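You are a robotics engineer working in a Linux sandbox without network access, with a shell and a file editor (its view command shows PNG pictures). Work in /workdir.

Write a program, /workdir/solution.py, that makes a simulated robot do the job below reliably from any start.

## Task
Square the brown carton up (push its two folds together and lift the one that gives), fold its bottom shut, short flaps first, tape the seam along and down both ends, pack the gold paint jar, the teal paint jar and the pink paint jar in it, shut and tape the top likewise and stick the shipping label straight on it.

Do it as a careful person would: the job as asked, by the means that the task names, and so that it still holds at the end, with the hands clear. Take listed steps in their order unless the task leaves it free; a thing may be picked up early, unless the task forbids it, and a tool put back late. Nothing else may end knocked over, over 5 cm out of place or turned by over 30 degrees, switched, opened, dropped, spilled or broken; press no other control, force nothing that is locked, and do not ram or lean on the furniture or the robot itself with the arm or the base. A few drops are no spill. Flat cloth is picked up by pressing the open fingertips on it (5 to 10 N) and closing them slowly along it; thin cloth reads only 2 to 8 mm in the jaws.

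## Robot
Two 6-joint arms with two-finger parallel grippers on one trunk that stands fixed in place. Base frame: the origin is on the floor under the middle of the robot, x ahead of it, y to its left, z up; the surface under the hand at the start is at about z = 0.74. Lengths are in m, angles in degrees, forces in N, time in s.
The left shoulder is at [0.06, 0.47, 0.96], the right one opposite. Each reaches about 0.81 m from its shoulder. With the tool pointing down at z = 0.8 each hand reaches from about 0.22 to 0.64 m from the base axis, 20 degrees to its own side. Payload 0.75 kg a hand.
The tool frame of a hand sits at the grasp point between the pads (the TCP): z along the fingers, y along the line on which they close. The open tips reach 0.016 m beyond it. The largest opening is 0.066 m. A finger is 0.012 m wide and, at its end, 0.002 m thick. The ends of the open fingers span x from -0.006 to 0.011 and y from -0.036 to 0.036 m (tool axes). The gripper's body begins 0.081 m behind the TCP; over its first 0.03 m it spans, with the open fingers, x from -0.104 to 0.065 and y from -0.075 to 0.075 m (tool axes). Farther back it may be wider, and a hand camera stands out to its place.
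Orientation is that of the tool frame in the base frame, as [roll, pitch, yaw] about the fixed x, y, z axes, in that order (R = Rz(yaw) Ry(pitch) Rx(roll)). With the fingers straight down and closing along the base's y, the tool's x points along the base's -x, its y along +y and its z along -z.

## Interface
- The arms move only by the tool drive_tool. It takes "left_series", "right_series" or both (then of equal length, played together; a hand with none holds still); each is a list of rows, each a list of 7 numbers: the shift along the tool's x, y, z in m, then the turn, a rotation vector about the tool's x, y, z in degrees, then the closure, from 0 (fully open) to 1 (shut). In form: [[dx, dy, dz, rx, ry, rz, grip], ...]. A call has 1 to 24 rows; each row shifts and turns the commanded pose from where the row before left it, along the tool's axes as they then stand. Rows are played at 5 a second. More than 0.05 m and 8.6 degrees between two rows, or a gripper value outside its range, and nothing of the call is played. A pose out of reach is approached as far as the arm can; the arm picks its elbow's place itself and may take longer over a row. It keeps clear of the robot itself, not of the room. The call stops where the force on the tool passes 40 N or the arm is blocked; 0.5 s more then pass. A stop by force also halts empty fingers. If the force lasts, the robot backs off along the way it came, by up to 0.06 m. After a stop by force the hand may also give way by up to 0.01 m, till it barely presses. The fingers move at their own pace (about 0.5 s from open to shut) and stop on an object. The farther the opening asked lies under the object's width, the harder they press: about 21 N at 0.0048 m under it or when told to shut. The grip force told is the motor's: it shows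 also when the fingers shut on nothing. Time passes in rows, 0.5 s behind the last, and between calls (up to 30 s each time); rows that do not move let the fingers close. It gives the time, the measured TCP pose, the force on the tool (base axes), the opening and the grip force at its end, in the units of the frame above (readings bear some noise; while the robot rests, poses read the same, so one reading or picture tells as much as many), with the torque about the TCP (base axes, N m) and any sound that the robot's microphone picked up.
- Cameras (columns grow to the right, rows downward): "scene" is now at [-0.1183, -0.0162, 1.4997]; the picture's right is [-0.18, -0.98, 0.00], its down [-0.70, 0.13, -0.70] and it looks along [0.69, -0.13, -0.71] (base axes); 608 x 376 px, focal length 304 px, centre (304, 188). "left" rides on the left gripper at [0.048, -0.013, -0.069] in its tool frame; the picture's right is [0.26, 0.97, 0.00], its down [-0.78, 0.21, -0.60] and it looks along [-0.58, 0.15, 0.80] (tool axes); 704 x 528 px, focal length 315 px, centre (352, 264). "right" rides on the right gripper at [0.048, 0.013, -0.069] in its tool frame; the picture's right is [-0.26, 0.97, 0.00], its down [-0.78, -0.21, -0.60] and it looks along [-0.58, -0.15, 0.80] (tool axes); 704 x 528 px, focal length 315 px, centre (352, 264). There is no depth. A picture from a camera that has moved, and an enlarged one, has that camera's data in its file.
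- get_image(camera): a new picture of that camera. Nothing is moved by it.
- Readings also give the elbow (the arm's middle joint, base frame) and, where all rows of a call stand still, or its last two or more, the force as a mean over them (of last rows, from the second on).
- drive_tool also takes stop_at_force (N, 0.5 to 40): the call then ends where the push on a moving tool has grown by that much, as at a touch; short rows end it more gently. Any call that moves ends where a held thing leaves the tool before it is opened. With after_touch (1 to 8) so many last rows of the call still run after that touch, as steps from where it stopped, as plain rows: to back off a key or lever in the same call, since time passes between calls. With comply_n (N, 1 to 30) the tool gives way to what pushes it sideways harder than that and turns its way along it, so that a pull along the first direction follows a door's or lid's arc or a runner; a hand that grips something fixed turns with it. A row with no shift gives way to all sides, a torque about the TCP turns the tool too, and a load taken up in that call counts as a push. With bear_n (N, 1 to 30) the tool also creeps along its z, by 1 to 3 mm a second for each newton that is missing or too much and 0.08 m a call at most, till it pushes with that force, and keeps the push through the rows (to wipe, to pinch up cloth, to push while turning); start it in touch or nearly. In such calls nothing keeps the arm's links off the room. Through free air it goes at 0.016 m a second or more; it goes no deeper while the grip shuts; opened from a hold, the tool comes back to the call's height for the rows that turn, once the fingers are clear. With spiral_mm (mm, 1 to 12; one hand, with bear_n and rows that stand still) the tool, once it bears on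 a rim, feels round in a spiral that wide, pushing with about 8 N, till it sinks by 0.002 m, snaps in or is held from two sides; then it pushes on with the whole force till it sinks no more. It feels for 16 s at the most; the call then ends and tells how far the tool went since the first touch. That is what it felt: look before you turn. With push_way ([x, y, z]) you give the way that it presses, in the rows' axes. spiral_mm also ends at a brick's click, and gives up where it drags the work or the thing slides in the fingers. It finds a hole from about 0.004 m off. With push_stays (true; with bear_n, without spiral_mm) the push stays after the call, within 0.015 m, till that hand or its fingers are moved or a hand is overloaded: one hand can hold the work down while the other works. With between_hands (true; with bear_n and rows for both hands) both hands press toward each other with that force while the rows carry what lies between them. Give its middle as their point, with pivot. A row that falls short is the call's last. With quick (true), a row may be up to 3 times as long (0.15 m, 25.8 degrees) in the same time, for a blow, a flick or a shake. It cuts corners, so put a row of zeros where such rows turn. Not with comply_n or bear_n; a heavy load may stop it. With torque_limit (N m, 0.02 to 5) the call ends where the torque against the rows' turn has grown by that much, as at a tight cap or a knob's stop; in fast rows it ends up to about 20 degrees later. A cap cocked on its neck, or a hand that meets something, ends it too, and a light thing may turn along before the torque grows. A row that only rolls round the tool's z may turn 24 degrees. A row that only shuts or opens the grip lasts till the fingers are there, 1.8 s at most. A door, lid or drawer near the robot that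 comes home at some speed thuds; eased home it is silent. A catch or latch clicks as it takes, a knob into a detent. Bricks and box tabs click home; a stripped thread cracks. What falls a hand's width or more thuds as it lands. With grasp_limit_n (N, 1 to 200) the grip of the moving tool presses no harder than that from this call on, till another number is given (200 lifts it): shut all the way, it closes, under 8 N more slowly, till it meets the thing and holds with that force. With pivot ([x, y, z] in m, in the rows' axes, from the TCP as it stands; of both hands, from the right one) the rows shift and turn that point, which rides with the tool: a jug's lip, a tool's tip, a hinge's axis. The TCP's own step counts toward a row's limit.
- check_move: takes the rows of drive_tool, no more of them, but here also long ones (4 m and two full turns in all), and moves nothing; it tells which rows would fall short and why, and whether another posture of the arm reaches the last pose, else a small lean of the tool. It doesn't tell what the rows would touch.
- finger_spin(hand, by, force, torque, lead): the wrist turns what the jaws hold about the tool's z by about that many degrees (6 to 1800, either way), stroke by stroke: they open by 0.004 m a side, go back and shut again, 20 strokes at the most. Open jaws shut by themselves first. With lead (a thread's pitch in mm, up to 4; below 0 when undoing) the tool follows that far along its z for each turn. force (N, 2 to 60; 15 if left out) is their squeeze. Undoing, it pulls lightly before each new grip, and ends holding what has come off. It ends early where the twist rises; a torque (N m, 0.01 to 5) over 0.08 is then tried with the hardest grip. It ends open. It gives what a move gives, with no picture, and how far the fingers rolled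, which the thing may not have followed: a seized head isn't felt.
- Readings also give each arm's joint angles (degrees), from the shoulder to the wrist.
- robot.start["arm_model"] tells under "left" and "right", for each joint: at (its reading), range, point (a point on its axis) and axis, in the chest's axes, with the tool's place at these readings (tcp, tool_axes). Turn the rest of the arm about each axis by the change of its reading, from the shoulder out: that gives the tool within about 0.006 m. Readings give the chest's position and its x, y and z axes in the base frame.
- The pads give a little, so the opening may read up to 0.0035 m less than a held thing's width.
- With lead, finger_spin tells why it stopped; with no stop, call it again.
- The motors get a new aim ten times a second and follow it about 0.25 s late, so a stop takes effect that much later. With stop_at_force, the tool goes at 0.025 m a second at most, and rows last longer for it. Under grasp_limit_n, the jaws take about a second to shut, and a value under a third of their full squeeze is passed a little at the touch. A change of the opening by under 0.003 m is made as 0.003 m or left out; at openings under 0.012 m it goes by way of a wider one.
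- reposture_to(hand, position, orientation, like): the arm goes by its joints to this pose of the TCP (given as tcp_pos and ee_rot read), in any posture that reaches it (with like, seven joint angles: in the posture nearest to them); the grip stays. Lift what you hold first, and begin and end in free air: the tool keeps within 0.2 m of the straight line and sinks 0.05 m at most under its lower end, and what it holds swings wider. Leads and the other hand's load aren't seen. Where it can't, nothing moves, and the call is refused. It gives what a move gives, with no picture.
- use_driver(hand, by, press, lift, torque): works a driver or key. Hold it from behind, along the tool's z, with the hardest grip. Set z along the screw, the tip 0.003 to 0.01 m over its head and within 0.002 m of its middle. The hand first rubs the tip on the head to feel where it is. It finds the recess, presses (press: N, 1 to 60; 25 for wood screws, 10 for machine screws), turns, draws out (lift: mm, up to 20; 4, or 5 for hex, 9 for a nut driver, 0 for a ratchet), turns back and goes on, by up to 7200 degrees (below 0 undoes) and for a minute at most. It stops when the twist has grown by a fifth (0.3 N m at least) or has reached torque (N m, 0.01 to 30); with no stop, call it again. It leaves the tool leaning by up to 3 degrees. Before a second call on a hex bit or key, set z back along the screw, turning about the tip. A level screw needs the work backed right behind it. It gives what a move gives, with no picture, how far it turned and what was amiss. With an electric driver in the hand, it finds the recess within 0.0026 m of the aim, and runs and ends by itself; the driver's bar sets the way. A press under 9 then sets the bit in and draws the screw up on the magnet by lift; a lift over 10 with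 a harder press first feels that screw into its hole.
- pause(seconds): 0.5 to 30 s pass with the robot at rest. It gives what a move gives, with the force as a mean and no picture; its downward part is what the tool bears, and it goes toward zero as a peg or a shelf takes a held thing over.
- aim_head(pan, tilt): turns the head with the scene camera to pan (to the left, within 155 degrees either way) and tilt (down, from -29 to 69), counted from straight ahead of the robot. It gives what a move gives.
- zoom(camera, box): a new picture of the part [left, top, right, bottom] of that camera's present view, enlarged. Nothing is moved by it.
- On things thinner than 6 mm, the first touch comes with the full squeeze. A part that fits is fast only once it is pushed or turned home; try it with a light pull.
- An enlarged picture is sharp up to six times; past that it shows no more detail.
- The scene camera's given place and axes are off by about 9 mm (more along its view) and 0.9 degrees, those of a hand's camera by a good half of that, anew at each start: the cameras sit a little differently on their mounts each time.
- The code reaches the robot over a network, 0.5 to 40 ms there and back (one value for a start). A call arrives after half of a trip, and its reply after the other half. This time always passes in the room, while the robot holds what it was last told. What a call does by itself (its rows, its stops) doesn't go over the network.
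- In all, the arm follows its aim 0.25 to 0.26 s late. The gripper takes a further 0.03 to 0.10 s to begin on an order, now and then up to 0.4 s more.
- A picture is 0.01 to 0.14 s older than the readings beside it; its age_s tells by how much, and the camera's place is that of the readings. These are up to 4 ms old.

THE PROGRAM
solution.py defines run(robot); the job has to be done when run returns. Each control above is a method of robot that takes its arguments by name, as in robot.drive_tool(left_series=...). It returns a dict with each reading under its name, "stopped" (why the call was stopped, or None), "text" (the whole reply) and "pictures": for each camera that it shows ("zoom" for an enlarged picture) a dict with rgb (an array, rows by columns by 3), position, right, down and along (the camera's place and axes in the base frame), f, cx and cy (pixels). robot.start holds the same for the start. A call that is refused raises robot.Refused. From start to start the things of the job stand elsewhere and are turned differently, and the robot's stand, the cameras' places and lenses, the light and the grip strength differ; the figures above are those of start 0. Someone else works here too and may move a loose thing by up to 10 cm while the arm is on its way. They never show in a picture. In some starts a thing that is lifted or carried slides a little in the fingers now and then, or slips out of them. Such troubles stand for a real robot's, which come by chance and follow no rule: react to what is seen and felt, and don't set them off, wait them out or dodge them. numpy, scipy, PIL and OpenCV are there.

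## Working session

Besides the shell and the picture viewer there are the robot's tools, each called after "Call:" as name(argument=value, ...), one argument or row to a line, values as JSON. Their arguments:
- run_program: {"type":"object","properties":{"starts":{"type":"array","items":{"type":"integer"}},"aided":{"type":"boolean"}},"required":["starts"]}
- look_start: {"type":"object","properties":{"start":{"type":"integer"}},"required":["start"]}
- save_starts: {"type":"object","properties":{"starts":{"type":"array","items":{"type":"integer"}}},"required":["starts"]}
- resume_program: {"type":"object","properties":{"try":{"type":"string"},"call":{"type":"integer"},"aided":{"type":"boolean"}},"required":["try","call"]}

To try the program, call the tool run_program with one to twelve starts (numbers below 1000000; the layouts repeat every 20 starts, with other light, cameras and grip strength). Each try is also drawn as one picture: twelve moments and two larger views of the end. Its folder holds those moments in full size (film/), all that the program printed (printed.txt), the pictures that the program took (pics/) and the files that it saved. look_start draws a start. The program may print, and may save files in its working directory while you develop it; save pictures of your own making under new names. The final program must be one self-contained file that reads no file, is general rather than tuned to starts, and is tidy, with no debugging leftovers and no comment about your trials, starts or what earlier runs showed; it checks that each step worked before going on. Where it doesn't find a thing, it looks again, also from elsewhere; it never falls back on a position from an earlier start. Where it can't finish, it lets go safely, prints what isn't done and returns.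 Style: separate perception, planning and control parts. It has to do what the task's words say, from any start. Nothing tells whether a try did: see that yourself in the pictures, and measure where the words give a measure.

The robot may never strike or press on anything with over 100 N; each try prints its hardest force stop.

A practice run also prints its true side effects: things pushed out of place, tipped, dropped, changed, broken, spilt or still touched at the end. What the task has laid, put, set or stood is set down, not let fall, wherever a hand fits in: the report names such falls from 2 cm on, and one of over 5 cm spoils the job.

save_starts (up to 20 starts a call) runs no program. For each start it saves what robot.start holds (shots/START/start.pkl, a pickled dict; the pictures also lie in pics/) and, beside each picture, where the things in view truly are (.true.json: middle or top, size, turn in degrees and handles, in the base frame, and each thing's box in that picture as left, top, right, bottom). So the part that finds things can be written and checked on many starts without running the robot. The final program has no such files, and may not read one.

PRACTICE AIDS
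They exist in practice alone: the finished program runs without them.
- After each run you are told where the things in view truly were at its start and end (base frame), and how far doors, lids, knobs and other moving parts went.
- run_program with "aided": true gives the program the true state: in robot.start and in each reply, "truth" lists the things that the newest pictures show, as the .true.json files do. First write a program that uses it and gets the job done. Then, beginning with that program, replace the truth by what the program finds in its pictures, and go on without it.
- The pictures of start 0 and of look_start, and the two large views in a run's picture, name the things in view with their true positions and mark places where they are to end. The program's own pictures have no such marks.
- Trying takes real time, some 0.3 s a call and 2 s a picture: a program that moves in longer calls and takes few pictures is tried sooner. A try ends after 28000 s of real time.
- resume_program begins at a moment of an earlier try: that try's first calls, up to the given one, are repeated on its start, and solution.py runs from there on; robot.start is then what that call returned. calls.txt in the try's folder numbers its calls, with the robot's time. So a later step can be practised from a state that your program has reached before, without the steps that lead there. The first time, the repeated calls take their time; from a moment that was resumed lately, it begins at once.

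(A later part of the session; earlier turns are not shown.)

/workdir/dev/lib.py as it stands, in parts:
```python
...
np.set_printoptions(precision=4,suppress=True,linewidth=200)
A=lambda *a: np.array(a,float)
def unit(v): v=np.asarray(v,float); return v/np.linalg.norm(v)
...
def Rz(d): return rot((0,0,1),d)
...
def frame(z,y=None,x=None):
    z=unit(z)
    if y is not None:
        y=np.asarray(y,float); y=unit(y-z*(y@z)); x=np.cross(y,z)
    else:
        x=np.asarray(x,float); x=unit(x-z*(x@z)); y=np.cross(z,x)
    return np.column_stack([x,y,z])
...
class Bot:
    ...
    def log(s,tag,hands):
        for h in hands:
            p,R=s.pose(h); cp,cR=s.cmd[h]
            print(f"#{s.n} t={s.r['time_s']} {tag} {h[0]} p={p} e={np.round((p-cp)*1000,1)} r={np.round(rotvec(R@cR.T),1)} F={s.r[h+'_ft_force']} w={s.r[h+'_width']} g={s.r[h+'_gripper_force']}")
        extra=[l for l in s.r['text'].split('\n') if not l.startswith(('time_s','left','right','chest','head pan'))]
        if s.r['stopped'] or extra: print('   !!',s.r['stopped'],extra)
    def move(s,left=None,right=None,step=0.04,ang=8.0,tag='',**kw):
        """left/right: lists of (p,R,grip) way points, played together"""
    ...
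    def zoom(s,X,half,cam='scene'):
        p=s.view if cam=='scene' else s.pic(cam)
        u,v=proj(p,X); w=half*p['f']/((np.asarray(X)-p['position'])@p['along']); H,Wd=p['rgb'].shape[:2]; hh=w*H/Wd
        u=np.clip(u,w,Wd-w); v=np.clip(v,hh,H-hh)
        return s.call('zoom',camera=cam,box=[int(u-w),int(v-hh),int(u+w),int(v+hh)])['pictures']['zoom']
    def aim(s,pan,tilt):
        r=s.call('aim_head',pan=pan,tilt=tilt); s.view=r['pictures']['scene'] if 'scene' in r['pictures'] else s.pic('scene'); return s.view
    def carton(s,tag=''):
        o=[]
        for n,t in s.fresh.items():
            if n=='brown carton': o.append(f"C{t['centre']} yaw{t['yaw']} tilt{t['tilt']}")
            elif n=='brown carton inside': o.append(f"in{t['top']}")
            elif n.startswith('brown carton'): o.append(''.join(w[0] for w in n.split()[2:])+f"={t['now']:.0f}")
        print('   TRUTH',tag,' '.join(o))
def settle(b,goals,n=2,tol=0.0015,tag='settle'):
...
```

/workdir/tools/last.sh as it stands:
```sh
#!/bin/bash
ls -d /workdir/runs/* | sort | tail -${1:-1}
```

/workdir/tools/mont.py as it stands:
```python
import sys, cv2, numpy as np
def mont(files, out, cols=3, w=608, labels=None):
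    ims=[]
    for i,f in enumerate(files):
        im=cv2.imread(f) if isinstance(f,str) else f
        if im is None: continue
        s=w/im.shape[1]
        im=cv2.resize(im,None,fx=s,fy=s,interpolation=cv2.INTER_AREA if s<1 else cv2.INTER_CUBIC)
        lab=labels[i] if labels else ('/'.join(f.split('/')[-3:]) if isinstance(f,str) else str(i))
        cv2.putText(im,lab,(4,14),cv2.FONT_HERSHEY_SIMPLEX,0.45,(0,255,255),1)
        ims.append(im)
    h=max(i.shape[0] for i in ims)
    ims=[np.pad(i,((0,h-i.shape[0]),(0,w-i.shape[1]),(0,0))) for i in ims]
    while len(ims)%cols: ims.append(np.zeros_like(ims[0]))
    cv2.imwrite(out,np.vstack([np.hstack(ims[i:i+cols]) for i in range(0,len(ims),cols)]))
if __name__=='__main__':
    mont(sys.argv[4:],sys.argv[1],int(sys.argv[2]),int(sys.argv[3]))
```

View /workdir/v/a.png

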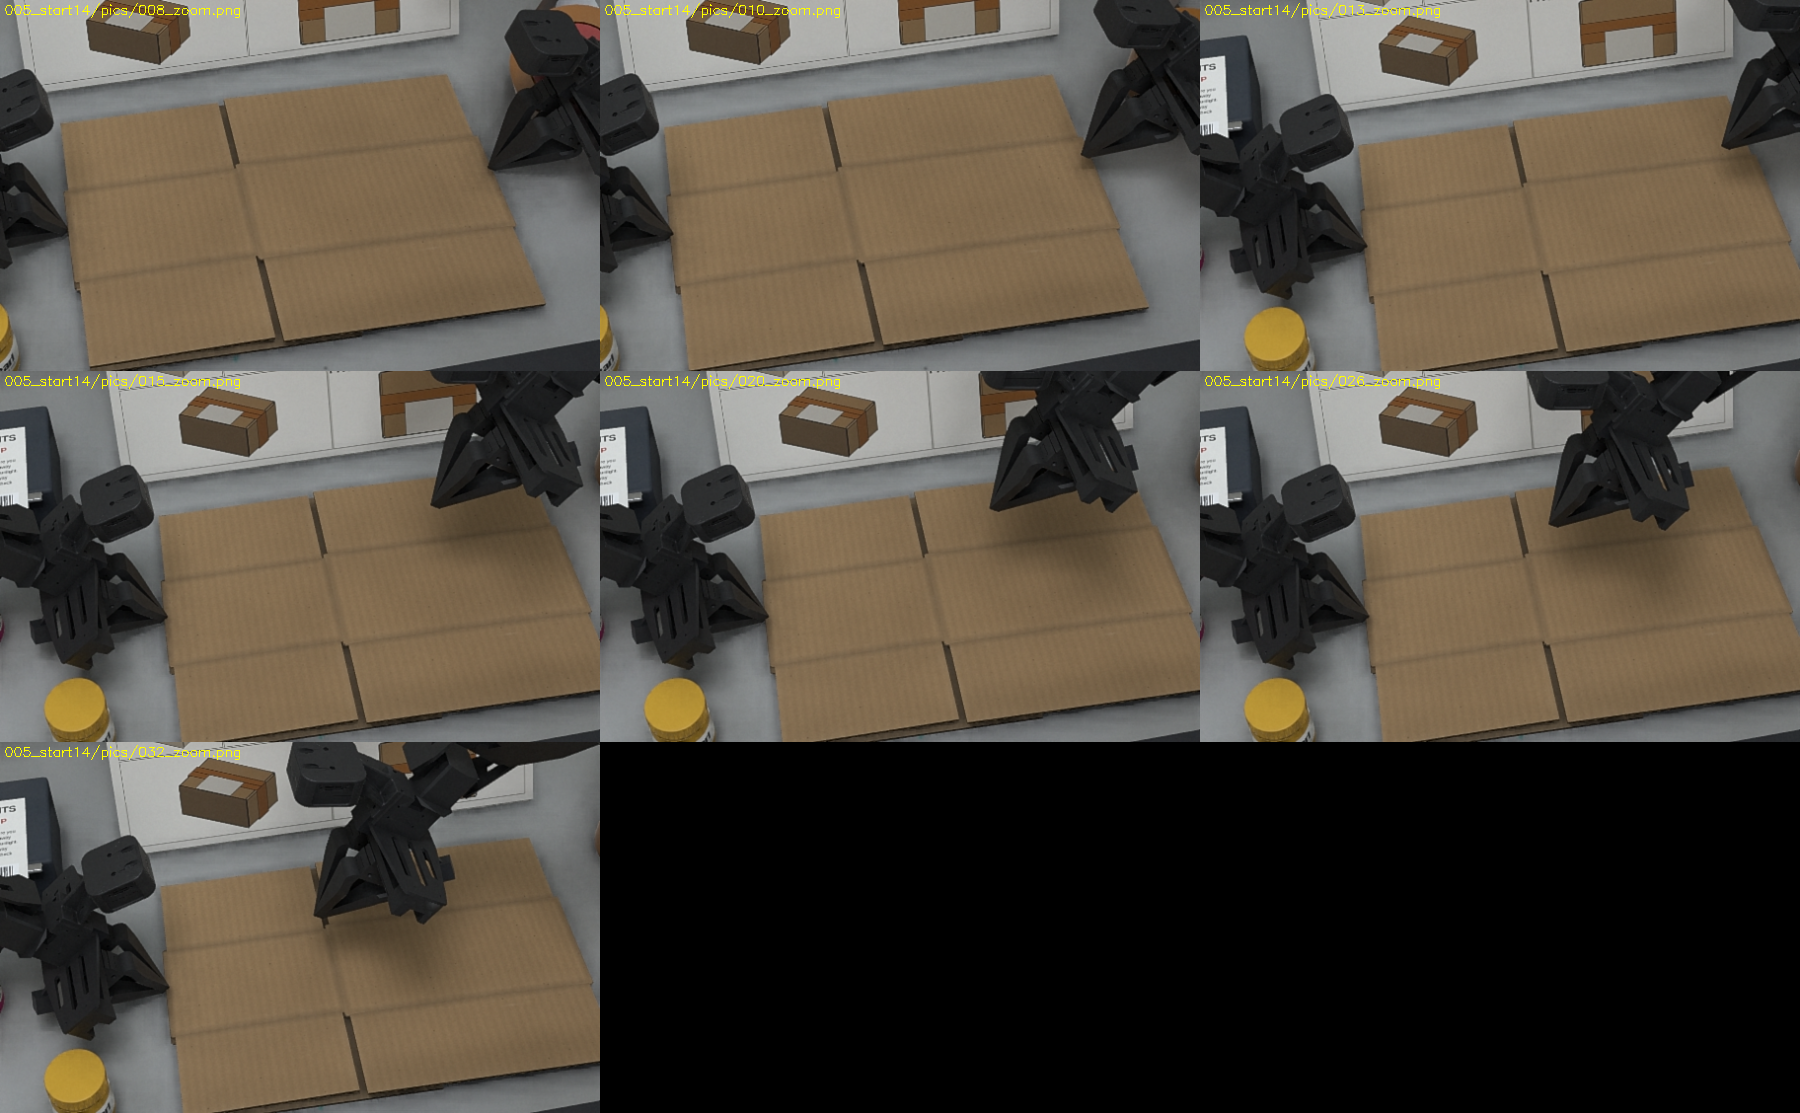

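```bash
cd /workdir; python3 - <<'E'
s=open('dev/lib.py').read()
s=s.replace("A=lambda","_LOG=open('log.txt','w')\ndef log(*a): print(*a,file=_LOG,flush=True)\nsn=lambda d:np.sin(np.radians(d)); cs=lambda d:np.cos(np.radians(d))\nA=lambda",1)
s=s.replace('print(f"#','log(f"#').replace("print('   !!'","log('   !!'").replace("print('   TRUTH'","log('   TRUTH'")
open('dev/lib.py','w').write(s)
E
cat > dev/x.py <<'E'
def run(robot):
    b=Bot(robot)
    c=b.T['brown carton']; C=np.array(c['centre']); Y=Rz(c['yaw']+90)
    P=lambda x,y,z: A(C[0],C[1],0.74)+Y@A(x,y,z)
    b.aim(-10,50)
    RL=Y@frame((0,-sn(35),-cs(35)),x=(0,1,0))
    RR=Y@frame((0,sn(22),-cs(22)),x=(-1,0,0))
    tl=lambda p:p-RL[:,2]*0.016
    tr=lambda p:p-RR@A(0.002,-0.033,0.016)
    b.move(left=(tl(P(0,.125,0.12)),RL,1),right=(tr(P(0,-.28,0.12)),RR,0))
    b.move(left=(tl(P(0,.125,0.02)),RL,1),right=(tr(P(0,-.28,0.02)),RR,0),step=0.02)
    b.move(left=(tl(P(0,.125,-0.004)),RL,1),right=(tr(P(0,-.28,-0.003)),RR,0),step=0.005)
    b.zoom(P(0,-.075,0.03),0.25); b.carton('down')
    b.move(left=(tl(P(0,.108,-0.006)),RL,1),right=(tr(P(0,-.255,-0.003)),RR,0),step=0.005); b.carton('touch')
    b.move(left=(tl(P(0,.102,-0.006)),RL,1),right=(tr(P(0,-.245,-0.001)),RR,0),step=0.005); b.carton('push')
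    b.zoom(P(0,-.075,0.03),0.25)
    for y,z in ((-.242,.008),(-.24,.016),(-.238,.025),(-.235,.035),(-.23,.05),(-.22,.065)):
        b.move(right=(tr(P(0,y,z)),RR,0),step=0.005); b.carton(f'{y} {z}')
        if z in (.025,.065): b.zoom(P(0,-.075,0.03),0.25)
E
cat dev/lib.py dev/x.py > solution.py
cat > tools/show.sh <<'E'
#!/bin/bash
# show.sh [cols] [width] [grep]
cd /workdir; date; d=$(tools/last.sh); cat $d/log.txt | grep -E "${3:-.}" | cut -c1-220; python3 tools/mont.py v/a.png ${1:-3} ${2:-600} $(ls $d/pics/*.png | grep -v '000_\|scene')
E
chmod +x tools/show.sh
```

```text
(no output)
```

Call:
run_program(
  starts=[14],
  aided=true,
)

```text
start 14: the program ran to its end; ended at 16 s after 17 calls; force stops 0; side effects: order carton right is still touched; order carton left is still touched; picture: runs/006_start14/film.png
truly, at the start (base frame, m): brown carton middle [0.378, -0.125, 0.742], turned -90.0 degrees; gold paint jar middle [0.285, 0.065, 0.772], turned -83.0 degrees; brown carton inside top [0.336, -0.125, 0.818], turned -90.0 degrees; teal paint jar middle [0.323, 0.197, 0.772], turned 6.0 degrees; pink paint jar middle [0.405, 0.152, 0.772], turned 20.0 degrees; shipping label middle [0.52, 0.13, 0.815], turned -90.0 degrees; brown carton left bottom flap middle [0.296, -0.09, 0.748], turned to 0.0 degrees (shut 90.0, open 0.0); brown carton front bottom flap middle [0.292, -0.125, 0.742], turned to 0.0 degrees (shut 90.0, open 0.0); brown carton left wall middle [0.378, -0.09, 0.748], turned to 2.0 degrees (shut 90.0, open 0.0); brown carton back bottom flap middle [0.292, -0.275, 0.751], turned to 0.0 degrees (shut 90.0, open 0.0); brown carton back wall middle [0.378, -0.275, 0.751], turned to 178.0 degrees (shut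 90.0, open 0.0); label feeder middle [0.546, 0.13, 0.777], turned -90.0 degrees; purple t-shirt middle [0.349, 0.353, 0.761], its own corners (two of the hem, then the upper outer ends) [[0.306, 0.345, 0.745], [0.292, 0.372, 0.742], [0.335, 0.308, 0.741], [0.292, 0.426, 0.741]], the middle of its top edge [0.388, 0.342, 0.746], 27% lying open; brown carton left top flap middle [0.46, -0.09, 0.748], turned to 0.0 degrees (shut 90.0, open 0.0); brown carton front top flap middle [0.464, -0.125, 0.742], turned to 0.0 degrees (shut 90.0, open 0.0); brown carton back top flap middle [0.464, -0.275, 0.751], turned to 0.0 degrees (shut 90.0, open 0.0)
truly, at the end (base frame, m): brown carton middle [0.387, -0.118, 0.757], turned -93.0 degrees; gold paint jar middle [0.285, 0.065, 0.772], turned -83.0 degrees; brown carton inside top [0.346, -0.104, 0.833], turned -93.0 degrees; teal paint jar middle [0.323, 0.197, 0.772], turned 6.0 degrees; pink paint jar middle [0.405, 0.152, 0.772], turned 20.0 degrees; shipping label middle [0.52, 0.13, 0.815], turned -90.0 degrees; brown carton left wall middle [0.389, -0.082, 0.759], turned to 2.0 degrees (shut 90.0, open 0.0); brown carton back wall middle [0.379, -0.264, 0.788], turned to 178.0 degrees (shut 90.0, open 0.0); brown carton left top flap middle [0.472, -0.086, 0.758], turned to 0.0 degrees (shut 90.0, open 0.0); brown carton back top flap middle [0.466, -0.269, 0.787], turned to 0.0 degrees (shut 90.0, open 0.0); brown carton left bottom flap middle [0.307, -0.077, 0.759], turned to 0.0 degrees (shut 90.0, open 0.0); brown carton back bottom flap middle [0.293, -0.26, 0.788], turned to 0.0 degrees (shut 90.0, open 0.0); brown carton front top flap middle [0.474, -0.122, 0.757], turned to 0.1 degrees (shut 90.0, open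 0.0); brown carton front bottom flap middle [0.301, -0.113, 0.757], turned to 0.0 degrees (shut 90.0, open 0.0); red tape gun middle [0.409, -0.506, 0.769], turned 10.0 degrees; label feeder middle [0.546, 0.13, 0.777], turned -90.0 degrees
truly, parts that move: brown carton left bottom flap turns from 90 (shut) to 0 (open) degrees: 0 at the start, 0 to 0 on the way, 0 at the end; brown carton front bottom flap turns from 90 (shut) to 0 (open) degrees: 0 at the start, 0 to 0 on the way, 0 at the end; brown carton left wall turns from 90 (shut) to 0 (open) degrees: 2 at the start, 2 to 2 on the way, 2 at the end; brown carton back bottom flap turns from 90 (shut) to 0 (open) degrees: 0 at the start, 0 to 0 on the way, 0 at the end; brown carton back wall turns from 90 (shut) to 0 (open) degrees: 178 at the start, 178 to 178 on the way, 178 at the end; brown carton left top flap turns from 90 (shut) to 0 (open) degrees: 0 at the start, 0 to 0 on the way, 0 at the end; brown carton front top flap turns from 90 (shut) to 0 (open) degrees: 0 at the start, 0 to 0.1 on the way, 0.1 at the end; brown carton back top flap turns from 90 (shut) to 0 (open) degrees: 0 at the start, 0 to 0 on the way, 0 at the end
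```

```bash
/workdir/tools/show.sh 2 600
```

```text
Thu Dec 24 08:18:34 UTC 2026
#3 t=4.2  l p=[0.375  0.0105 0.8757] e=[-3.   1.3  2.6] r=[ 0.2 -0.2 -0.1] F=[-7.9, 8.5, 1.2] w=0.0 g=24.4
#3 t=4.2  r p=[ 0.3809 -0.3777  0.8931] e=[0.9 2.7 5.9] r=[ 0.6 -0.6  0.1] F=[1.4, 0.2, 5.0] w=0.0659 g=0.0
#4 t=5.7  l p=[0.3781 0.0069 0.7793] e=[ 0.1 -2.3  6.2] r=[-0.5 -0.2 -0.4] F=[-0.4, 0.8, 3.0] w=0.0 g=23.9
#4 t=5.7  r p=[ 0.3844 -0.3777  0.7922] e=[4.4 2.7 5. ] r=[ 0.8 -0.6 -0.2] F=[2.9, -1.0, 4.3] w=0.0659 g=0.1
#5 t=7.2  l p=[0.3762 0.0092 0.7522] e=[-1.8  0.   3.1] r=[-0.2  0.2 -0.3] F=[-5.8, 6.2, 5.3] w=0.0 g=23.6
#5 t=7.2  r p=[ 0.383  -0.3766  0.7688] e=[3.  3.8 4.6] r=[ 0.9 -0.5 -0.3] F=[1.2, 0.4, 5.0] w=0.0659 g=0.2
   TRUTH down C[0.378, -0.125, 0.742] yaw-90.0 tilt0 in[0.336, -0.125, 0.818] lw=2 bw=178 ltf=0 btf=0 lbf=0 bbf=0 ftf=0 fbf=0
#7 t=8.8  l p=[ 0.3787 -0.0064  0.7507] e=[0.7 1.4 3.6] r=[-0.3 -0.  -0. ] F=[-8.4, 9.0, 4.2] w=0.0 g=24.3
#7 t=8.8  r p=[ 0.3826 -0.3635  0.7678] e=[ 2.6 -8.1  3.6] r=[ 0.5 -0.1 -1.6] F=[-7.1, -17.5, 17.3] w=0.0659 g=0.2
   TRUTH touch C[0.378, -0.126, 0.742] yaw-90.0 tilt0 in[0.336, -0.125, 0.818] lw=2 bw=178 ltf=0 btf=0 lbf=0 bbf=0 ftf=0 fbf=0
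#8 t=9.9  l p=[ 0.3834 -0.0069  0.7507] e=[5.4 6.9 3.6] r=[ 0.1 -0.3  0.1] F=[-11.2, 21.4, 10.7] w=0.0 g=23.3
#8 t=9.9  r p=[ 0.3831 -0.3608  0.7675] e=[  3.1 -15.4   1.3] r=[-0.2 -0.3 -1.6] F=[-6.5, -25.1, 14.4] w=0.0661 g=0.1
   TRUTH push C[0.381, -0.125, 0.742] yaw-91.0 tilt0 in[0.339, -0.125, 0.818] lw=2 bw=178 ltf=0 btf=0 lbf=0 bbf=0 ftf=0 fbf=0
#10 t=10.8  r p=[ 0.3805 -0.3579  0.7677] e=[  0.5 -15.5  -7.5] r=[-0.7  0.3 -1.1] F=[-0.5, -20.7, -4.7] w=0.0661 g=0.7
   TRUTH -0.242 0.008 C[0.383, -0.123, 0.742] yaw-92.0 tilt0 in[0.341, -0.122, 0.819] bw=178 lw=2 ltf=0 btf=0 lbf=0 bbf=0 ftf=0 fbf=0
#11 t=11.7  r p=[ 0.3776 -0.3563  0.7716] e=[ -2.4 -15.9 -11.6] r=[-0.8  1.1 -1.1] F=[0.9, -20.0, -7.5] w=0.0661 g=0.2
   TRUTH -0.24 0.016 C[0.383, -0.122, 0.743] yaw-92.0 tilt1 in[0.341, -0.119, 0.82] bw=178 lw=2 ltf=0 btf=0 lbf=0 bbf=0 ftf=0 fbf=0
#12 t=12.6  r p=[ 0.3772 -0.3551  0.7797] e=[ -2.8 -16.7 -12.5] r=[-0.9  1.2 -1.1] F=[-2.0, -20.8, -7.5] w=0.0661 g=0.5
   TRUTH -0.238 0.025 C[0.384, -0.121, 0.745] yaw-93.0 tilt2 in[0.342, -0.117, 0.822] lw=2 bw=178 ltf=0 btf=0 lbf=0 bbf=0 ftf=0 fbf=0
#14 t=13.8  r p=[ 0.3769 -0.3534  0.7898] e=[ -3.1 -18.  -12.4] r=[-1.1  1.3 -1.2] F=[-2.0, -23.0, -6.7] w=0.0661 g=0.0
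   TRUTH -0.235 0.035 C[0.384, -0.121, 0.748] yaw-93.0 tilt4 in[0.342, -0.114, 0.825] lw=2 bw=178 ltf=0 btf=0 lbf=0 bbf=0 ftf=0 fbf=0
#15 t=15.1  r p=[ 0.3777 -0.3512  0.8043] e=[ -2.3 -20.8 -12.9] r=[-1.3  1.3 -1.2] F=[-3.2, -24.4, -5.8] w=0.0661 g=0.1
   TRUTH -0.23 0.05 C[0.385, -0.12, 0.753] yaw-93.0 tilt6 in[0.344, -0.11, 0.829] lw=2 bw=178 ltf=0 btf=0 lbf=0 bbf=0 ftf=0 fbf=0
#16 t=16.4  r p=[ 0.3798 -0.3467  0.8192] e=[ -0.2 -26.3 -13. ] r=[-1.8  1.1 -1.5] F=[-3.3, -31.9, -4.1] w=0.0661 g=0.3
   TRUTH -0.22 0.065 C[0.387, -0.118, 0.757] yaw-93.0 tilt8 in[0.346, -0.104, 0.833] lw=2 bw=178 ltf=0 btf=0 lbf=0 bbf=0 ftf=0 fbf=0
```

View /workdir/v/a.png

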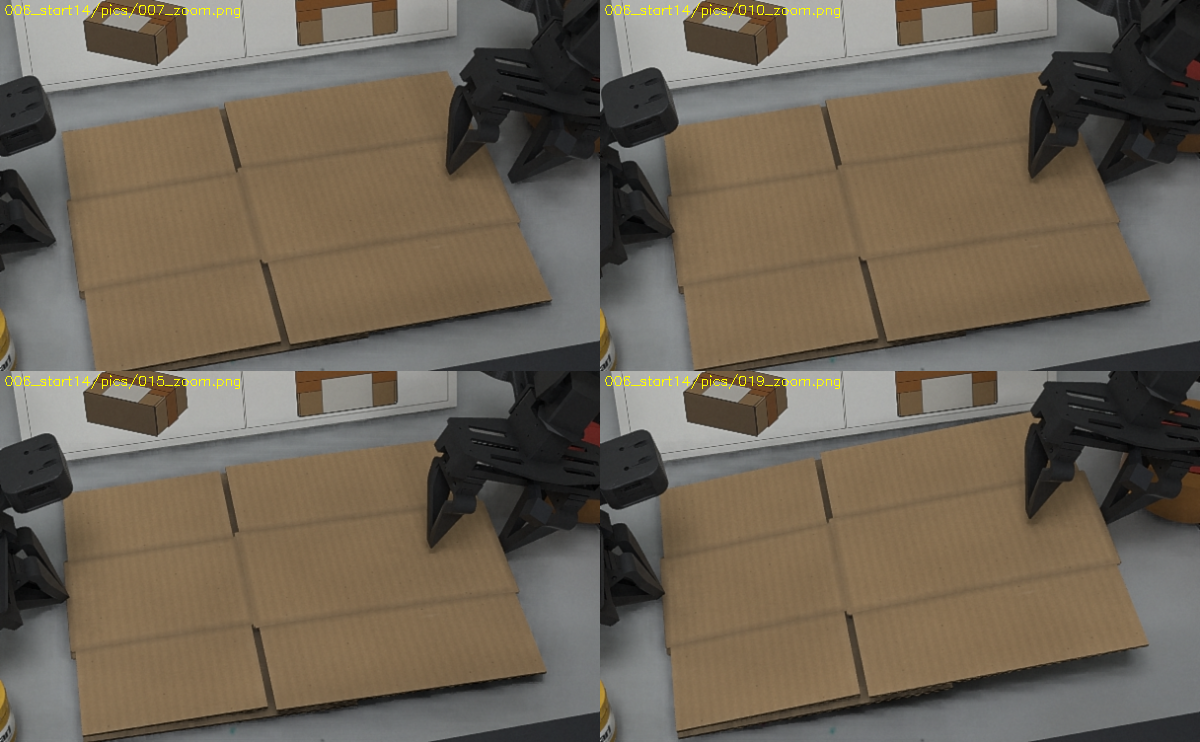

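```bash
cd /workdir; cat > dev/x.py <<'E'
def run(robot):
    b=Bot(robot)
    c=b.T['brown carton']; C=np.array(c['centre']); Y=Rz(c['yaw']+90)
    P=lambda x,y,z: A(C[0],C[1],0.74)+Y@A(x,y,z)
    b.aim(-10,50)
    RL=Y@frame((0,-sn(35),-cs(35)),x=(0,1,0))
    RR=Y@frame((0,sn(12),-cs(12)),x=(-1,0,0))
    tl=lambda p:p-RL[:,2]*0.016
    tr=lambda p:p-RR@A(0.002,-0.033,0.016)
    b.move(left=(tl(P(0,.125,0.12)),RL,1),right=(tr(P(0,-.28,0.12)),RR,0))
    b.move(left=(tl(P(0,.125,0.02)),RL,1),right=(tr(P(0,-.28,0.02)),RR,0),step=0.02)
    b.move(left=(tl(P(0,.125,-0.004)),RL,1),right=(tr(P(0,-.28,-0.003)),RR,0),step=0.005)
    b.move(left=(tl(P(0,.108,-0.006)),RL,1),right=(tr(P(0,-.255,-0.003)),RR,0),step=0.005); b.carton('touch')
    b.move(left=(tl(P(-.004,.098,-0.008)),RL,1),right=(tr(P(0,-.245,0.004)),RR,0),step=0.005); b.carton('push')
    b.zoom(P(0,.11,0.0),0.08);b.zoom(P(0,-.26,0.0),0.08)
    for yl,y,z in ((.095,-.24,.012),(.092,-.236,.018),(.089,-.232,.02),(.086,-.228,.022),(.083,-.224,.025),(.08,-.22,.03),(.077,-.216,.035)):
        ok=b.move(left=(tl(P(-.006,yl,-0.008)),RL,1),right=(tr(P(0,y,z)),RR,0),step=0.005); b.carton(f'{y} {z}')
        if not ok: break
    b.zoom(P(0,-.075,0.03),0.25)
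E
cat dev/lib.py dev/x.py > solution.py
```

```text
(no output)
```

Call:
run_program(
  starts=[14],
  aided=true,
)

```text
start 14: the program ran to its end; ended at 12 s after 12 calls; force stops 1, the hardest at 40 N; side effects: order carton right is still touched; order carton back is still touched; order carton left is still touched; picture: runs/007_start14/film.png
truly, at the start (base frame, m): brown carton middle [0.378, -0.125, 0.742], turned -90.0 degrees; gold paint jar middle [0.285, 0.065, 0.772], turned -83.0 degrees; brown carton inside top [0.336, -0.125, 0.818], turned -90.0 degrees; teal paint jar middle [0.323, 0.197, 0.772], turned 6.0 degrees; pink paint jar middle [0.405, 0.152, 0.772], turned 20.0 degrees; shipping label middle [0.52, 0.13, 0.815], turned -90.0 degrees; brown carton left bottom flap middle [0.296, -0.09, 0.748], turned to 0.0 degrees (shut 90.0, open 0.0); brown carton front bottom flap middle [0.292, -0.125, 0.742], turned to 0.0 degrees (shut 90.0, open 0.0); brown carton left wall middle [0.378, -0.09, 0.748], turned to 2.0 degrees (shut 90.0, open 0.0); brown carton back bottom flap middle [0.292, -0.275, 0.751], turned to 0.0 degrees (shut 90.0, open 0.0); brown carton back wall middle [0.378, -0.275, 0.751], turned to 178.0 degrees (shut 90.0, open 0.0); label feeder middle [0.546, 0.13, 0.777], turned -90.0 degrees; purple t-shirt middle [0.349, 0.353, 0.761], its own corners (two of the hem, then the upper outer ends) [[0.306, 0.345, 0.745], [0.292, 0.372, 0.742], [0.335, 0.308, 0.741], [0.292, 0.426, 0.741]], the middle of its top edge [0.388, 0.342, 0.746], 27% lying open; brown carton left top flap middle [0.46, -0.09, 0.748], turned to 0.0 degrees (shut 90.0, open 0.0); brown carton front top flap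 middle [0.464, -0.125, 0.742], turned to 0.0 degrees (shut 90.0, open 0.0); brown carton back top flap middle [0.464, -0.275, 0.751], turned to 0.0 degrees (shut 90.0, open 0.0)
truly, at the end (base frame, m): brown carton middle [0.382, -0.127, 0.743], turned -93.0 degrees; gold paint jar middle [0.285, 0.065, 0.772], turned -83.0 degrees; brown carton inside top [0.34, -0.124, 0.819], turned -93.0 degrees; teal paint jar middle [0.323, 0.197, 0.772], turned 6.0 degrees; pink paint jar middle [0.405, 0.152, 0.772], turned 20.0 degrees; shipping label middle [0.52, 0.13, 0.815], turned -90.0 degrees; brown carton back wall middle [0.375, -0.276, 0.753], turned to 178.0 degrees (shut 90.0, open 0.0); brown carton left wall middle [0.384, -0.091, 0.749], turned to 2.0 degrees (shut 90.0, open 0.0); brown carton left top flap middle [0.466, -0.095, 0.749], turned to 0.0 degrees (shut 90.0, open 0.0); brown carton back top flap middle [0.462, -0.28, 0.753], turned to 0.0 degrees (shut 90.0, open 0.0); brown carton back bottom flap middle [0.289, -0.272, 0.753], turned to 0.0 degrees (shut 90.0, open 0.0); brown carton left bottom flap middle [0.301, -0.088, 0.749], turned to 0.0 degrees (shut 90.0, open 0.0); brown carton front top flap middle [0.468, -0.13, 0.743], turned to 0.1 degrees (shut 90.0, open 0.0); brown carton front bottom flap middle [0.296, -0.123, 0.743], turned to 0.0 degrees (shut 90.0, open 0.0); red tape gun middle [0.409, -0.506, 0.769], turned 10.0 degrees; label feeder middle [0.546, 0.13, 0.777], turned -90.0 degrees
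truly, parts that move: brown carton left bottom flap turns from 90 (shut) to 0 (open) degrees: 0 at the start, 0 to 0 on the way, 0 at the end; brown carton front bottom flap turns from 90 (shut) to 0 (open) degrees: 0 at the start, 0 to 0 on the way, 0 at the end; brown carton left wall turns from 90 (shut) to 0 (open) degrees: 2 at the start, 2 to 2 on the way, 2 at the end; brown carton back bottom flap turns from 90 (shut) to 0 (open) degrees: 0 at the start, 0 to 0 on the way, 0 at the end; brown carton back wall turns from 90 (shut) to 0 (open) degrees: 178 at the start, 178 to 178 on the way, 178 at the end; brown carton left top flap turns from 90 (shut) to 0 (open) degrees: 0 at the start, 0 to 0 on the way, 0 at the end; brown carton front top flap turns from 90 (shut) to 0 (open) degrees: 0 at the start, 0 to 0.1 on the way, 0.1 at the end; brown carton back top flap turns from 90 (shut) to 0 (open) degrees: 0 at the start, 0 to 0 on the way, 0 at the end
```

```bash
/workdir/tools/show.sh 3 600
```

```text
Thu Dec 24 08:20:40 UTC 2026
#3 t=4.3  l p=[0.3749 0.0094 0.8754] e=[-3.1  0.2  2.3] r=[-0.  -0.2  0. ] F=[-8.0, 8.6, 1.3] w=0.0 g=24.4
#3 t=4.3  r p=[ 0.3813 -0.3731  0.8882] e=[1.3 2.9 5.7] r=[ 0.7 -0.6  0.3] F=[1.2, 0.9, 5.2] w=0.0659 g=0.0
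#4 t=5.8  l p=[0.3784 0.0068 0.7799] e=[ 0.4 -2.4  6.8] r=[-0.2 -0.2 -0.3] F=[-1.0, 1.4, 3.1] w=0.0 g=23.9
#4 t=5.8  r p=[ 0.3842 -0.3725  0.7873] e=[4.2 3.5 4.8] r=[ 0.9 -0.5  0.1] F=[3.0, 0.0, 4.4] w=0.0659 g=0.1
#5 t=7.3  l p=[0.3765 0.009  0.7522] e=[-1.5 -0.2  3.1] r=[ 0.1  0.2 -0.2] F=[-5.8, 6.3, 5.3] w=0.0 g=23.6
#5 t=7.3  r p=[ 0.3835 -0.3724  0.7646] e=[3.5 3.6 5.1] r=[ 0.9 -0.5  0. ] F=[3.0, 1.6, 5.1] w=0.0659 g=0.2
#6 t=8.9  l p=[ 0.3789 -0.0063  0.7507] e=[0.9 1.5 3.6] r=[ 0.1 -0.1  0.1] F=[-8.4, 8.7, 3.6] w=0.0 g=24.3
#6 t=8.9  r p=[ 0.3816 -0.358   0.7634] e=[ 1.6 -7.   3.9] r=[ 0.5 -0.2 -0.8] F=[-6.2, -13.4, 13.7] w=0.0659 g=0.2
   TRUTH touch C[0.378, -0.126, 0.742] yaw-90.0 tilt0 in[0.336, -0.126, 0.818] bw=178 lw=2 ltf=0 btf=0 bbf=0 lbf=0 ftf=0 fbf=0
#7 t=10.0  l p=[ 0.3836 -0.0078  0.7503] e=[ 9.6 10.   5.2] r=[ 0.4 -0.6  0.3] F=[-12.2, 27.4, 14.7] w=0.0 g=23.3
#7 t=10.0  r p=[ 0.379  -0.3558  0.7633] e=[ -1.  -14.8  -3.2] r=[-0.3  0.5 -0.6] F=[-6.7, -21.4, 0.0] w=0.0661 g=0.1
   TRUTH push C[0.381, -0.127, 0.742] yaw-91.0 tilt0 in[0.339, -0.126, 0.819] bw=178 lw=2 ltf=0 btf=0 bbf=0 lbf=0 ftf=0 fbf=0
#10 t=10.9  l p=[ 0.3852 -0.0084  0.7505] e=[13.2 12.4  5.4] r=[ 0.5 -0.6  0.6] F=[-11.4, 30.5, 15.9] w=0.0 g=23.6
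#10 t=10.9  r p=[ 0.3757 -0.3554  0.764 ] e=[ -4.3 -19.4 -10.5] r=[-0.9  1.7 -0.8] F=[-3.8, -24.8, -6.0] w=0.0661 g=0.8
   TRUTH -0.24 0.012 C[0.381, -0.127, 0.742] yaw-92.0 tilt0 in[0.339, -0.125, 0.819] bw=178 lw=2 ltf=0 btf=0 bbf=0 lbf=0 ftf=0 fbf=0
#11 t=11.9  l p=[ 0.3877 -0.0087  0.7513] e=[15.7 15.1  6.2] r=[ 0.5 -0.6  0.9] F=[-0.4, 1.5, 2.2] w=0.0002 g=0.4
#11 t=11.9  r p=[ 0.3753 -0.3555  0.7652] e=[ -4.7 -23.5 -15.3] r=[-1.2  1.9 -0.9] F=[0.3, -0.9, 0.5] w=0.0659 g=0.1
   !! stopped in row 2 (left hand): the force on the tool passed its limit at 40 N (the readings are from after the stop); the commanded pose is now the measured one ['stops so far: 1, the hardest at 40 N', 'stopped in r
   TRUTH -0.236 0.018 C[0.382, -0.127, 0.743] yaw-93.0 tilt0 in[0.34, -0.124, 0.819] bw=178 lw=2 ltf=0 btf=0 bbf=0 lbf=0 ftf=0 fbf=0
```

View /workdir/v/a.png

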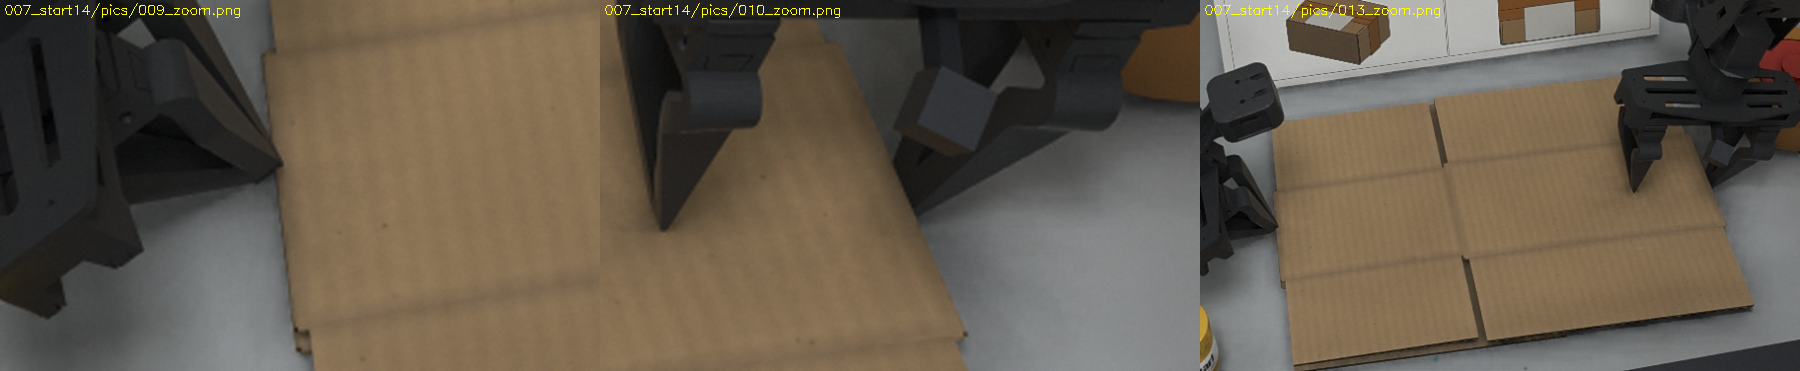

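```bash
cd /workdir; cat > dev/x.py <<'E'
def run(robot):
    b=Bot(robot)
    c=b.T['brown carton']; C=np.array(c['centre']); Y=Rz(c['yaw']+90)
    P=lambda x,y,z: A(C[0],C[1],0.74)+Y@A(x,y,z)
    b.aim(-10,50)
    RL=Y@frame((0,-sn(30),-cs(30)),x=(-1,0,0))
    RR=Y@frame((0,sn(15),-cs(15)),x=(-1,0,0))
    tl=lambda p:p-RL@A(0.002,0,0.016)
    tr=lambda p:p-RR@A(0.002,-0.033,0.016)
    b.move(left=(tl(P(0.01,.128,0.12)),RL,1),right=(tr(P(0,-.28,0.12)),RR,0))
    b.move(left=(tl(P(0.01,.128,0.02)),RL,1),right=(tr(P(0,-.28,0.02)),RR,0),step=0.02)
    b.move(left=(tl(P(0.01,.128,-0.012)),RL,1),right=(tr(P(0,-.28,-0.003)),RR,0),step=0.005)
    b.move(left=(tl(P(0.005,.108,-0.012)),RL,1),right=(tr(P(0,-.255,-0.003)),RR,0),step=0.005); b.carton('touch')
    b.move(left=(tl(P(0,.102,-0.012)),RL,1),right=(tr(P(0,-.248,0.004)),RR,0),step=0.005); b.carton('push')
    b.zoom(P(0,.11,0.0),0.08)
    for yl,y,z in ((.1,-.245,.012),(.1,-.243,.02),(.1,-.241,.03),(.1,-.238,.04),(.1,-.232,.05),(.1,-.225,.06),(.1,-.21,.08)):
        ok=b.move(left=(tl(P(0,yl,-0.012)),RL,1),right=(tr(P(0,y,z)),RR,0),step=0.005); b.carton(f'{y} {z}')
        if not ok: break
    b.zoom(P(0,-.075,0.03),0.25)
E
cat dev/lib.py dev/x.py > solution.py
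```

```text
(no output)
```

Call:
run_program(
  starts=[14],
  aided=true,
)

```text
start 14: the program ran to its end; ended at 17 s after 16 calls; force stops 0; side effects: order carton is still touched; order carton right is still touched; order carton left is still touched; picture: runs/008_start14/film.png
truly, at the start (base frame, m): brown carton middle [0.378, -0.125, 0.742], turned -90.0 degrees; gold paint jar middle [0.285, 0.065, 0.772], turned -83.0 degrees; brown carton inside top [0.336, -0.125, 0.818], turned -90.0 degrees; teal paint jar middle [0.323, 0.197, 0.772], turned 6.0 degrees; pink paint jar middle [0.405, 0.152, 0.772], turned 20.0 degrees; shipping label middle [0.52, 0.13, 0.815], turned -90.0 degrees; brown carton left bottom flap middle [0.296, -0.09, 0.748], turned to 0.0 degrees (shut 90.0, open 0.0); brown carton front bottom flap middle [0.292, -0.125, 0.742], turned to 0.0 degrees (shut 90.0, open 0.0); brown carton left wall middle [0.378, -0.09, 0.748], turned to 2.0 degrees (shut 90.0, open 0.0); brown carton back bottom flap middle [0.292, -0.275, 0.751], turned to 0.0 degrees (shut 90.0, open 0.0); brown carton back wall middle [0.378, -0.275, 0.751], turned to 178.0 degrees (shut 90.0, open 0.0); label feeder middle [0.546, 0.13, 0.777], turned -90.0 degrees; purple t-shirt middle [0.349, 0.353, 0.761], its own corners (two of the hem, then the upper outer ends) [[0.306, 0.345, 0.745], [0.292, 0.372, 0.742], [0.335, 0.308, 0.741], [0.292, 0.426, 0.741]], the middle of its top edge [0.388, 0.342, 0.746], 27% lying open; brown carton left top flap middle [0.46, -0.09, 0.748], turned to 0.0 degrees (shut 90.0, open 0.0); brown carton front top flap middle [0.464, -0.125, 0.742], turned to 0.0 degrees (shut 90.0,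 open 0.0); brown carton back top flap middle [0.464, -0.275, 0.751], turned to 0.0 degrees (shut 90.0, open 0.0)
truly, at the end (base frame, m): brown carton middle [0.386, -0.119, 0.762], turned -92.0 degrees; gold paint jar middle [0.285, 0.065, 0.772], turned -83.0 degrees; brown carton inside top [0.345, -0.103, 0.837], turned -92.0 degrees; teal paint jar middle [0.323, 0.197, 0.772], turned 6.0 degrees; pink paint jar middle [0.405, 0.152, 0.772], turned 20.0 degrees; shipping label middle [0.52, 0.13, 0.815], turned -90.0 degrees; brown carton left wall middle [0.388, -0.083, 0.762], turned to 2.0 degrees (shut 90.0, open 0.0); brown carton back wall middle [0.381, -0.265, 0.799], turned to 178.0 degrees (shut 90.0, open 0.0); brown carton left top flap middle [0.47, -0.087, 0.762], turned to 0.0 degrees (shut 90.0, open 0.0); brown carton back top flap middle [0.467, -0.268, 0.799], turned to 0.0 degrees (shut 90.0, open 0.0); brown carton back bottom flap middle [0.294, -0.261, 0.799], turned to 0.0 degrees (shut 90.0, open 0.0); brown carton left bottom flap middle [0.305, -0.08, 0.762], turned to 0.0 degrees (shut 90.0, open 0.0); brown carton front top flap middle [0.473, -0.122, 0.762], turned to 0.1 degrees (shut 90.0, open 0.0); brown carton front bottom flap middle [0.3, -0.116, 0.762], turned to 0.0 degrees (shut 90.0, open 0.0); red tape gun middle [0.409, -0.506, 0.769], turned 10.0 degrees; label feeder middle [0.546, 0.13, 0.777], turned -90.0 degrees
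truly, parts that move: brown carton left bottom flap turns from 90 (shut) to 0 (open) degrees: 0 at the start, 0 to 0 on the way, 0 at the end; brown carton front bottom flap turns from 90 (shut) to 0 (open) degrees: 0 at the start, 0 to 0 on the way, 0 at the end; brown carton left wall turns from 90 (shut) to 0 (open) degrees: 2 at the start, 2 to 2 on the way, 2 at the end; brown carton back bottom flap turns from 90 (shut) to 0 (open) degrees: 0 at the start, 0 to 0 on the way, 0 at the end; brown carton back wall turns from 90 (shut) to 0 (open) degrees: 178 at the start, 178 to 178 on the way, 178 at the end; brown carton left top flap turns from 90 (shut) to 0 (open) degrees: 0 at the start, 0 to 0 on the way, 0 at the end; brown carton front top flap turns from 90 (shut) to 0 (open) degrees: 0 at the start, 0 to 0.1 on the way, 0.1 at the end; brown carton back top flap turns from 90 (shut) to 0 (open) degrees: 0 at the start, 0 to 0 on the way, 0 at the end
```

```bash
/workdir/tools/show.sh 3 600
```

```text
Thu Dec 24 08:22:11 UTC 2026
#3 t=3.4  l p=[0.3867 0.0128 0.8763] e=[-3.3  1.8  2.4] r=[ 0.6 -0.  -0.3] F=[-8.3, 9.0, 0.8] w=0.0 g=24.4
#3 t=3.4  r p=[ 0.3805 -0.3736  0.8897] e=[0.5 3.7 5.7] r=[ 0.6 -0.4  0.1] F=[1.3, 0.2, 5.0] w=0.0659 g=0.0
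#4 t=4.9  l p=[0.3922 0.0085 0.7821] e=[ 2.2 -2.5  8.2] r=[-0.4 -0.5 -0.1] F=[2.4, -1.9, 2.9] w=0.0 g=23.9
#4 t=4.9  r p=[ 0.3839 -0.3736  0.7892] e=[3.9 3.7 5.2] r=[ 0.8 -0.4 -0.1] F=[3.0, -0.1, 4.4] w=0.0659 g=0.1
#5 t=6.8  l p=[0.3897 0.011  0.7465] e=[-0.3 -0.   4.6] r=[ 0.1 -0.  -0.1] F=[-6.7, 8.6, 8.1] w=0.0 g=23.6
#5 t=6.8  r p=[ 0.3829 -0.3736  0.7658] e=[2.9 3.7 4.8] r=[ 0.8 -0.3 -0.1] F=[3.5, 0.9, 3.7] w=0.0659 g=0.1
#6 t=8.3  l p=[ 0.3887 -0.007   0.7462] e=[3.7 2.  4.3] r=[-0.1 -0.3  0.3] F=[-8.8, 13.0, 7.0] w=0.0 g=24.2
#6 t=8.3  r p=[ 0.3824 -0.3627  0.7649] e=[  2.4 -10.4   3.9] r=[ 0.3 -0.2 -1.3] F=[-9.0, -19.4, 15.5] w=0.0659 g=0.1
   TRUTH touch C[0.378, -0.127, 0.742] yaw-90.0 tilt0 in[0.336, -0.127, 0.818] bw=178 lw=2 ltf=0 btf=0 bbf=0 lbf=0 ftf=0 fbf=0
#7 t=9.2  l p=[ 0.3912 -0.0064  0.7463] e=[11.2  8.6  4.4] r=[ 0.4 -0.8  0.3] F=[-8.8, 22.3, 11.8] w=0.0 g=23.7
#7 t=9.2  r p=[ 0.3794 -0.3565  0.7646] e=[ -0.6 -11.2  -3.4] r=[-0.2  0.3 -0.6] F=[-5.1, -16.6, -1.1] w=0.0661 g=0.1
   TRUTH push C[0.38, -0.125, 0.742] yaw-91.0 tilt0 in[0.338, -0.124, 0.819] bw=178 lw=2 ltf=0 btf=0 bbf=0 lbf=0 ftf=0 fbf=0
#9 t=10.2  l p=[ 0.3924 -0.0068  0.7465] e=[12.4 10.2  4.6] r=[ 0.4 -0.8  0.6] F=[-10.1, 25.6, 11.8] w=0.0 g=24.0
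#9 t=10.2  r p=[ 0.3748 -0.3558  0.7648] e=[ -5.2 -13.5 -11.2] r=[-0.6  1.6 -0.7] F=[-1.9, -18.1, -7.5] w=0.0661 g=0.7
   TRUTH -0.245 0.012 C[0.38, -0.125, 0.742] yaw-92.0 tilt0 in[0.338, -0.123, 0.819] bw=178 lw=2 ltf=0 btf=0 bbf=0 lbf=0 ftf=0 fbf=0
#10 t=11.1  l p=[ 0.3926 -0.0069  0.7464] e=[12.6 10.1  4.5] r=[ 0.5 -0.9  0.5] F=[-9.0, 25.9, 10.7] w=0.0 g=24.6
#10 t=11.1  r p=[ 0.3745 -0.3554  0.7715] e=[ -5.5 -15.1 -12.5] r=[-0.7  1.8 -0.7] F=[-2.0, -18.0, -6.9] w=0.0661 g=0.4
   TRUTH -0.243 0.02 C[0.38, -0.125, 0.744] yaw-92.0 tilt1 in[0.338, -0.122, 0.821] bw=178 lw=2 ltf=0 btf=0 bbf=0 lbf=0 ftf=0 fbf=0
#11 t=12.3  l p=[ 0.3929 -0.0069  0.7465] e=[12.9 10.1  4.6] r=[ 0.5 -0.9  0.5] F=[-8.9, 24.0, 12.4] w=0.0 g=23.8
#11 t=12.3  r p=[ 0.3749 -0.3547  0.7812] e=[ -5.1 -16.4 -12.8] r=[-0.9  1.8 -0.7] F=[-2.5, -20.2, -7.3] w=0.0661 g=0.1
   TRUTH -0.241 0.03 C[0.38, -0.125, 0.747] yaw-92.0 tilt3 in[0.338, -0.12, 0.824] bw=178 lw=2 ltf=0 btf=0 bbf=0 lbf=0 ftf=0 fbf=0
#12 t=13.4  l p=[ 0.3938 -0.0063  0.7463] e=[13.8 10.7  4.4] r=[ 0.5 -0.8  0.5] F=[-9.1, 24.4, 11.6] w=0.0 g=23.9
#12 t=13.4  r p=[ 0.3753 -0.3531  0.7918] e=[ -4.7 -17.8 -12.2] r=[-1.   1.8 -0.7] F=[-3.3, -22.5, -6.9] w=0.0661 g=0.4
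   TRUTH -0.238 0.04 C[0.381, -0.124, 0.75] yaw-92.0 tilt4 in[0.339, -0.117, 0.826] bw=178 lw=2 ltf=0 btf=0 bbf=0 lbf=0 ftf=0 fbf=0
#13 t=14.5  l p=[ 0.3953 -0.0053  0.7464] e=[15.3 11.7  4.5] r=[ 0.5 -0.8  0.7] F=[-7.3, 27.2, 12.2] w=0.0 g=24.6
#13 t=14.5  r p=[ 0.3768 -0.3507  0.8016] e=[ -3.2 -21.4 -12.4] r=[-1.3  1.8 -0.8] F=[-2.7, -24.4, -6.1] w=0.0661 g=0.4
   TRUTH -0.232 0.05 C[0.382, -0.123, 0.753] yaw-92.0 tilt6 in[0.34, -0.114, 0.829] bw=178 lw=2 ltf=0 btf=0 bbf=0 lbf=0 ftf=0 fbf=0
#14 t=15.7  l p=[ 0.3973 -0.0039  0.7462] e=[17.3 13.1  4.3] r=[ 0.5 -0.8  0.8] F=[-7.0, 27.1, 13.9] w=0.0 g=23.7
#14 t=15.7  r p=[ 0.3773 -0.3476  0.8112] e=[ -2.7 -25.3 -12.8] r=[-1.8  1.7 -0.9] F=[-1.8, -28.6, -3.6] w=0.0661 g=0.4
   TRUTH -0.225 0.06 C[0.384, -0.121, 0.756] yaw-93.0 tilt7 in[0.342, -0.11, 0.832] bw=178 lw=2 ltf=0 btf=0 bbf=0 lbf=0 ftf=0 fbf=0
#15 t=17.2  l p=[ 0.3989 -0.0025  0.7461] e=[18.9 14.5  4.2] r=[ 0.5 -0.8  0.9] F=[-5.7, 27.8, 12.9] w=0.0 g=24.0
#15 t=17.2  r p=[ 0.3821 -0.3425  0.832 ] e=[  2.1 -35.2 -12. ] r=[-2.2  1.5 -1.7] F=[-2.7, -34.7, -2.5] w=0.0661 g=0.6
   TRUTH -0.21 0.08 C[0.386, -0.119, 0.762] yaw-92.0 tilt11 in[0.345, -0.103, 0.837] lw=2 bw=178 ltf=0 btf=0 bbf=0 lbf=0 ftf=0 fbf=0
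```

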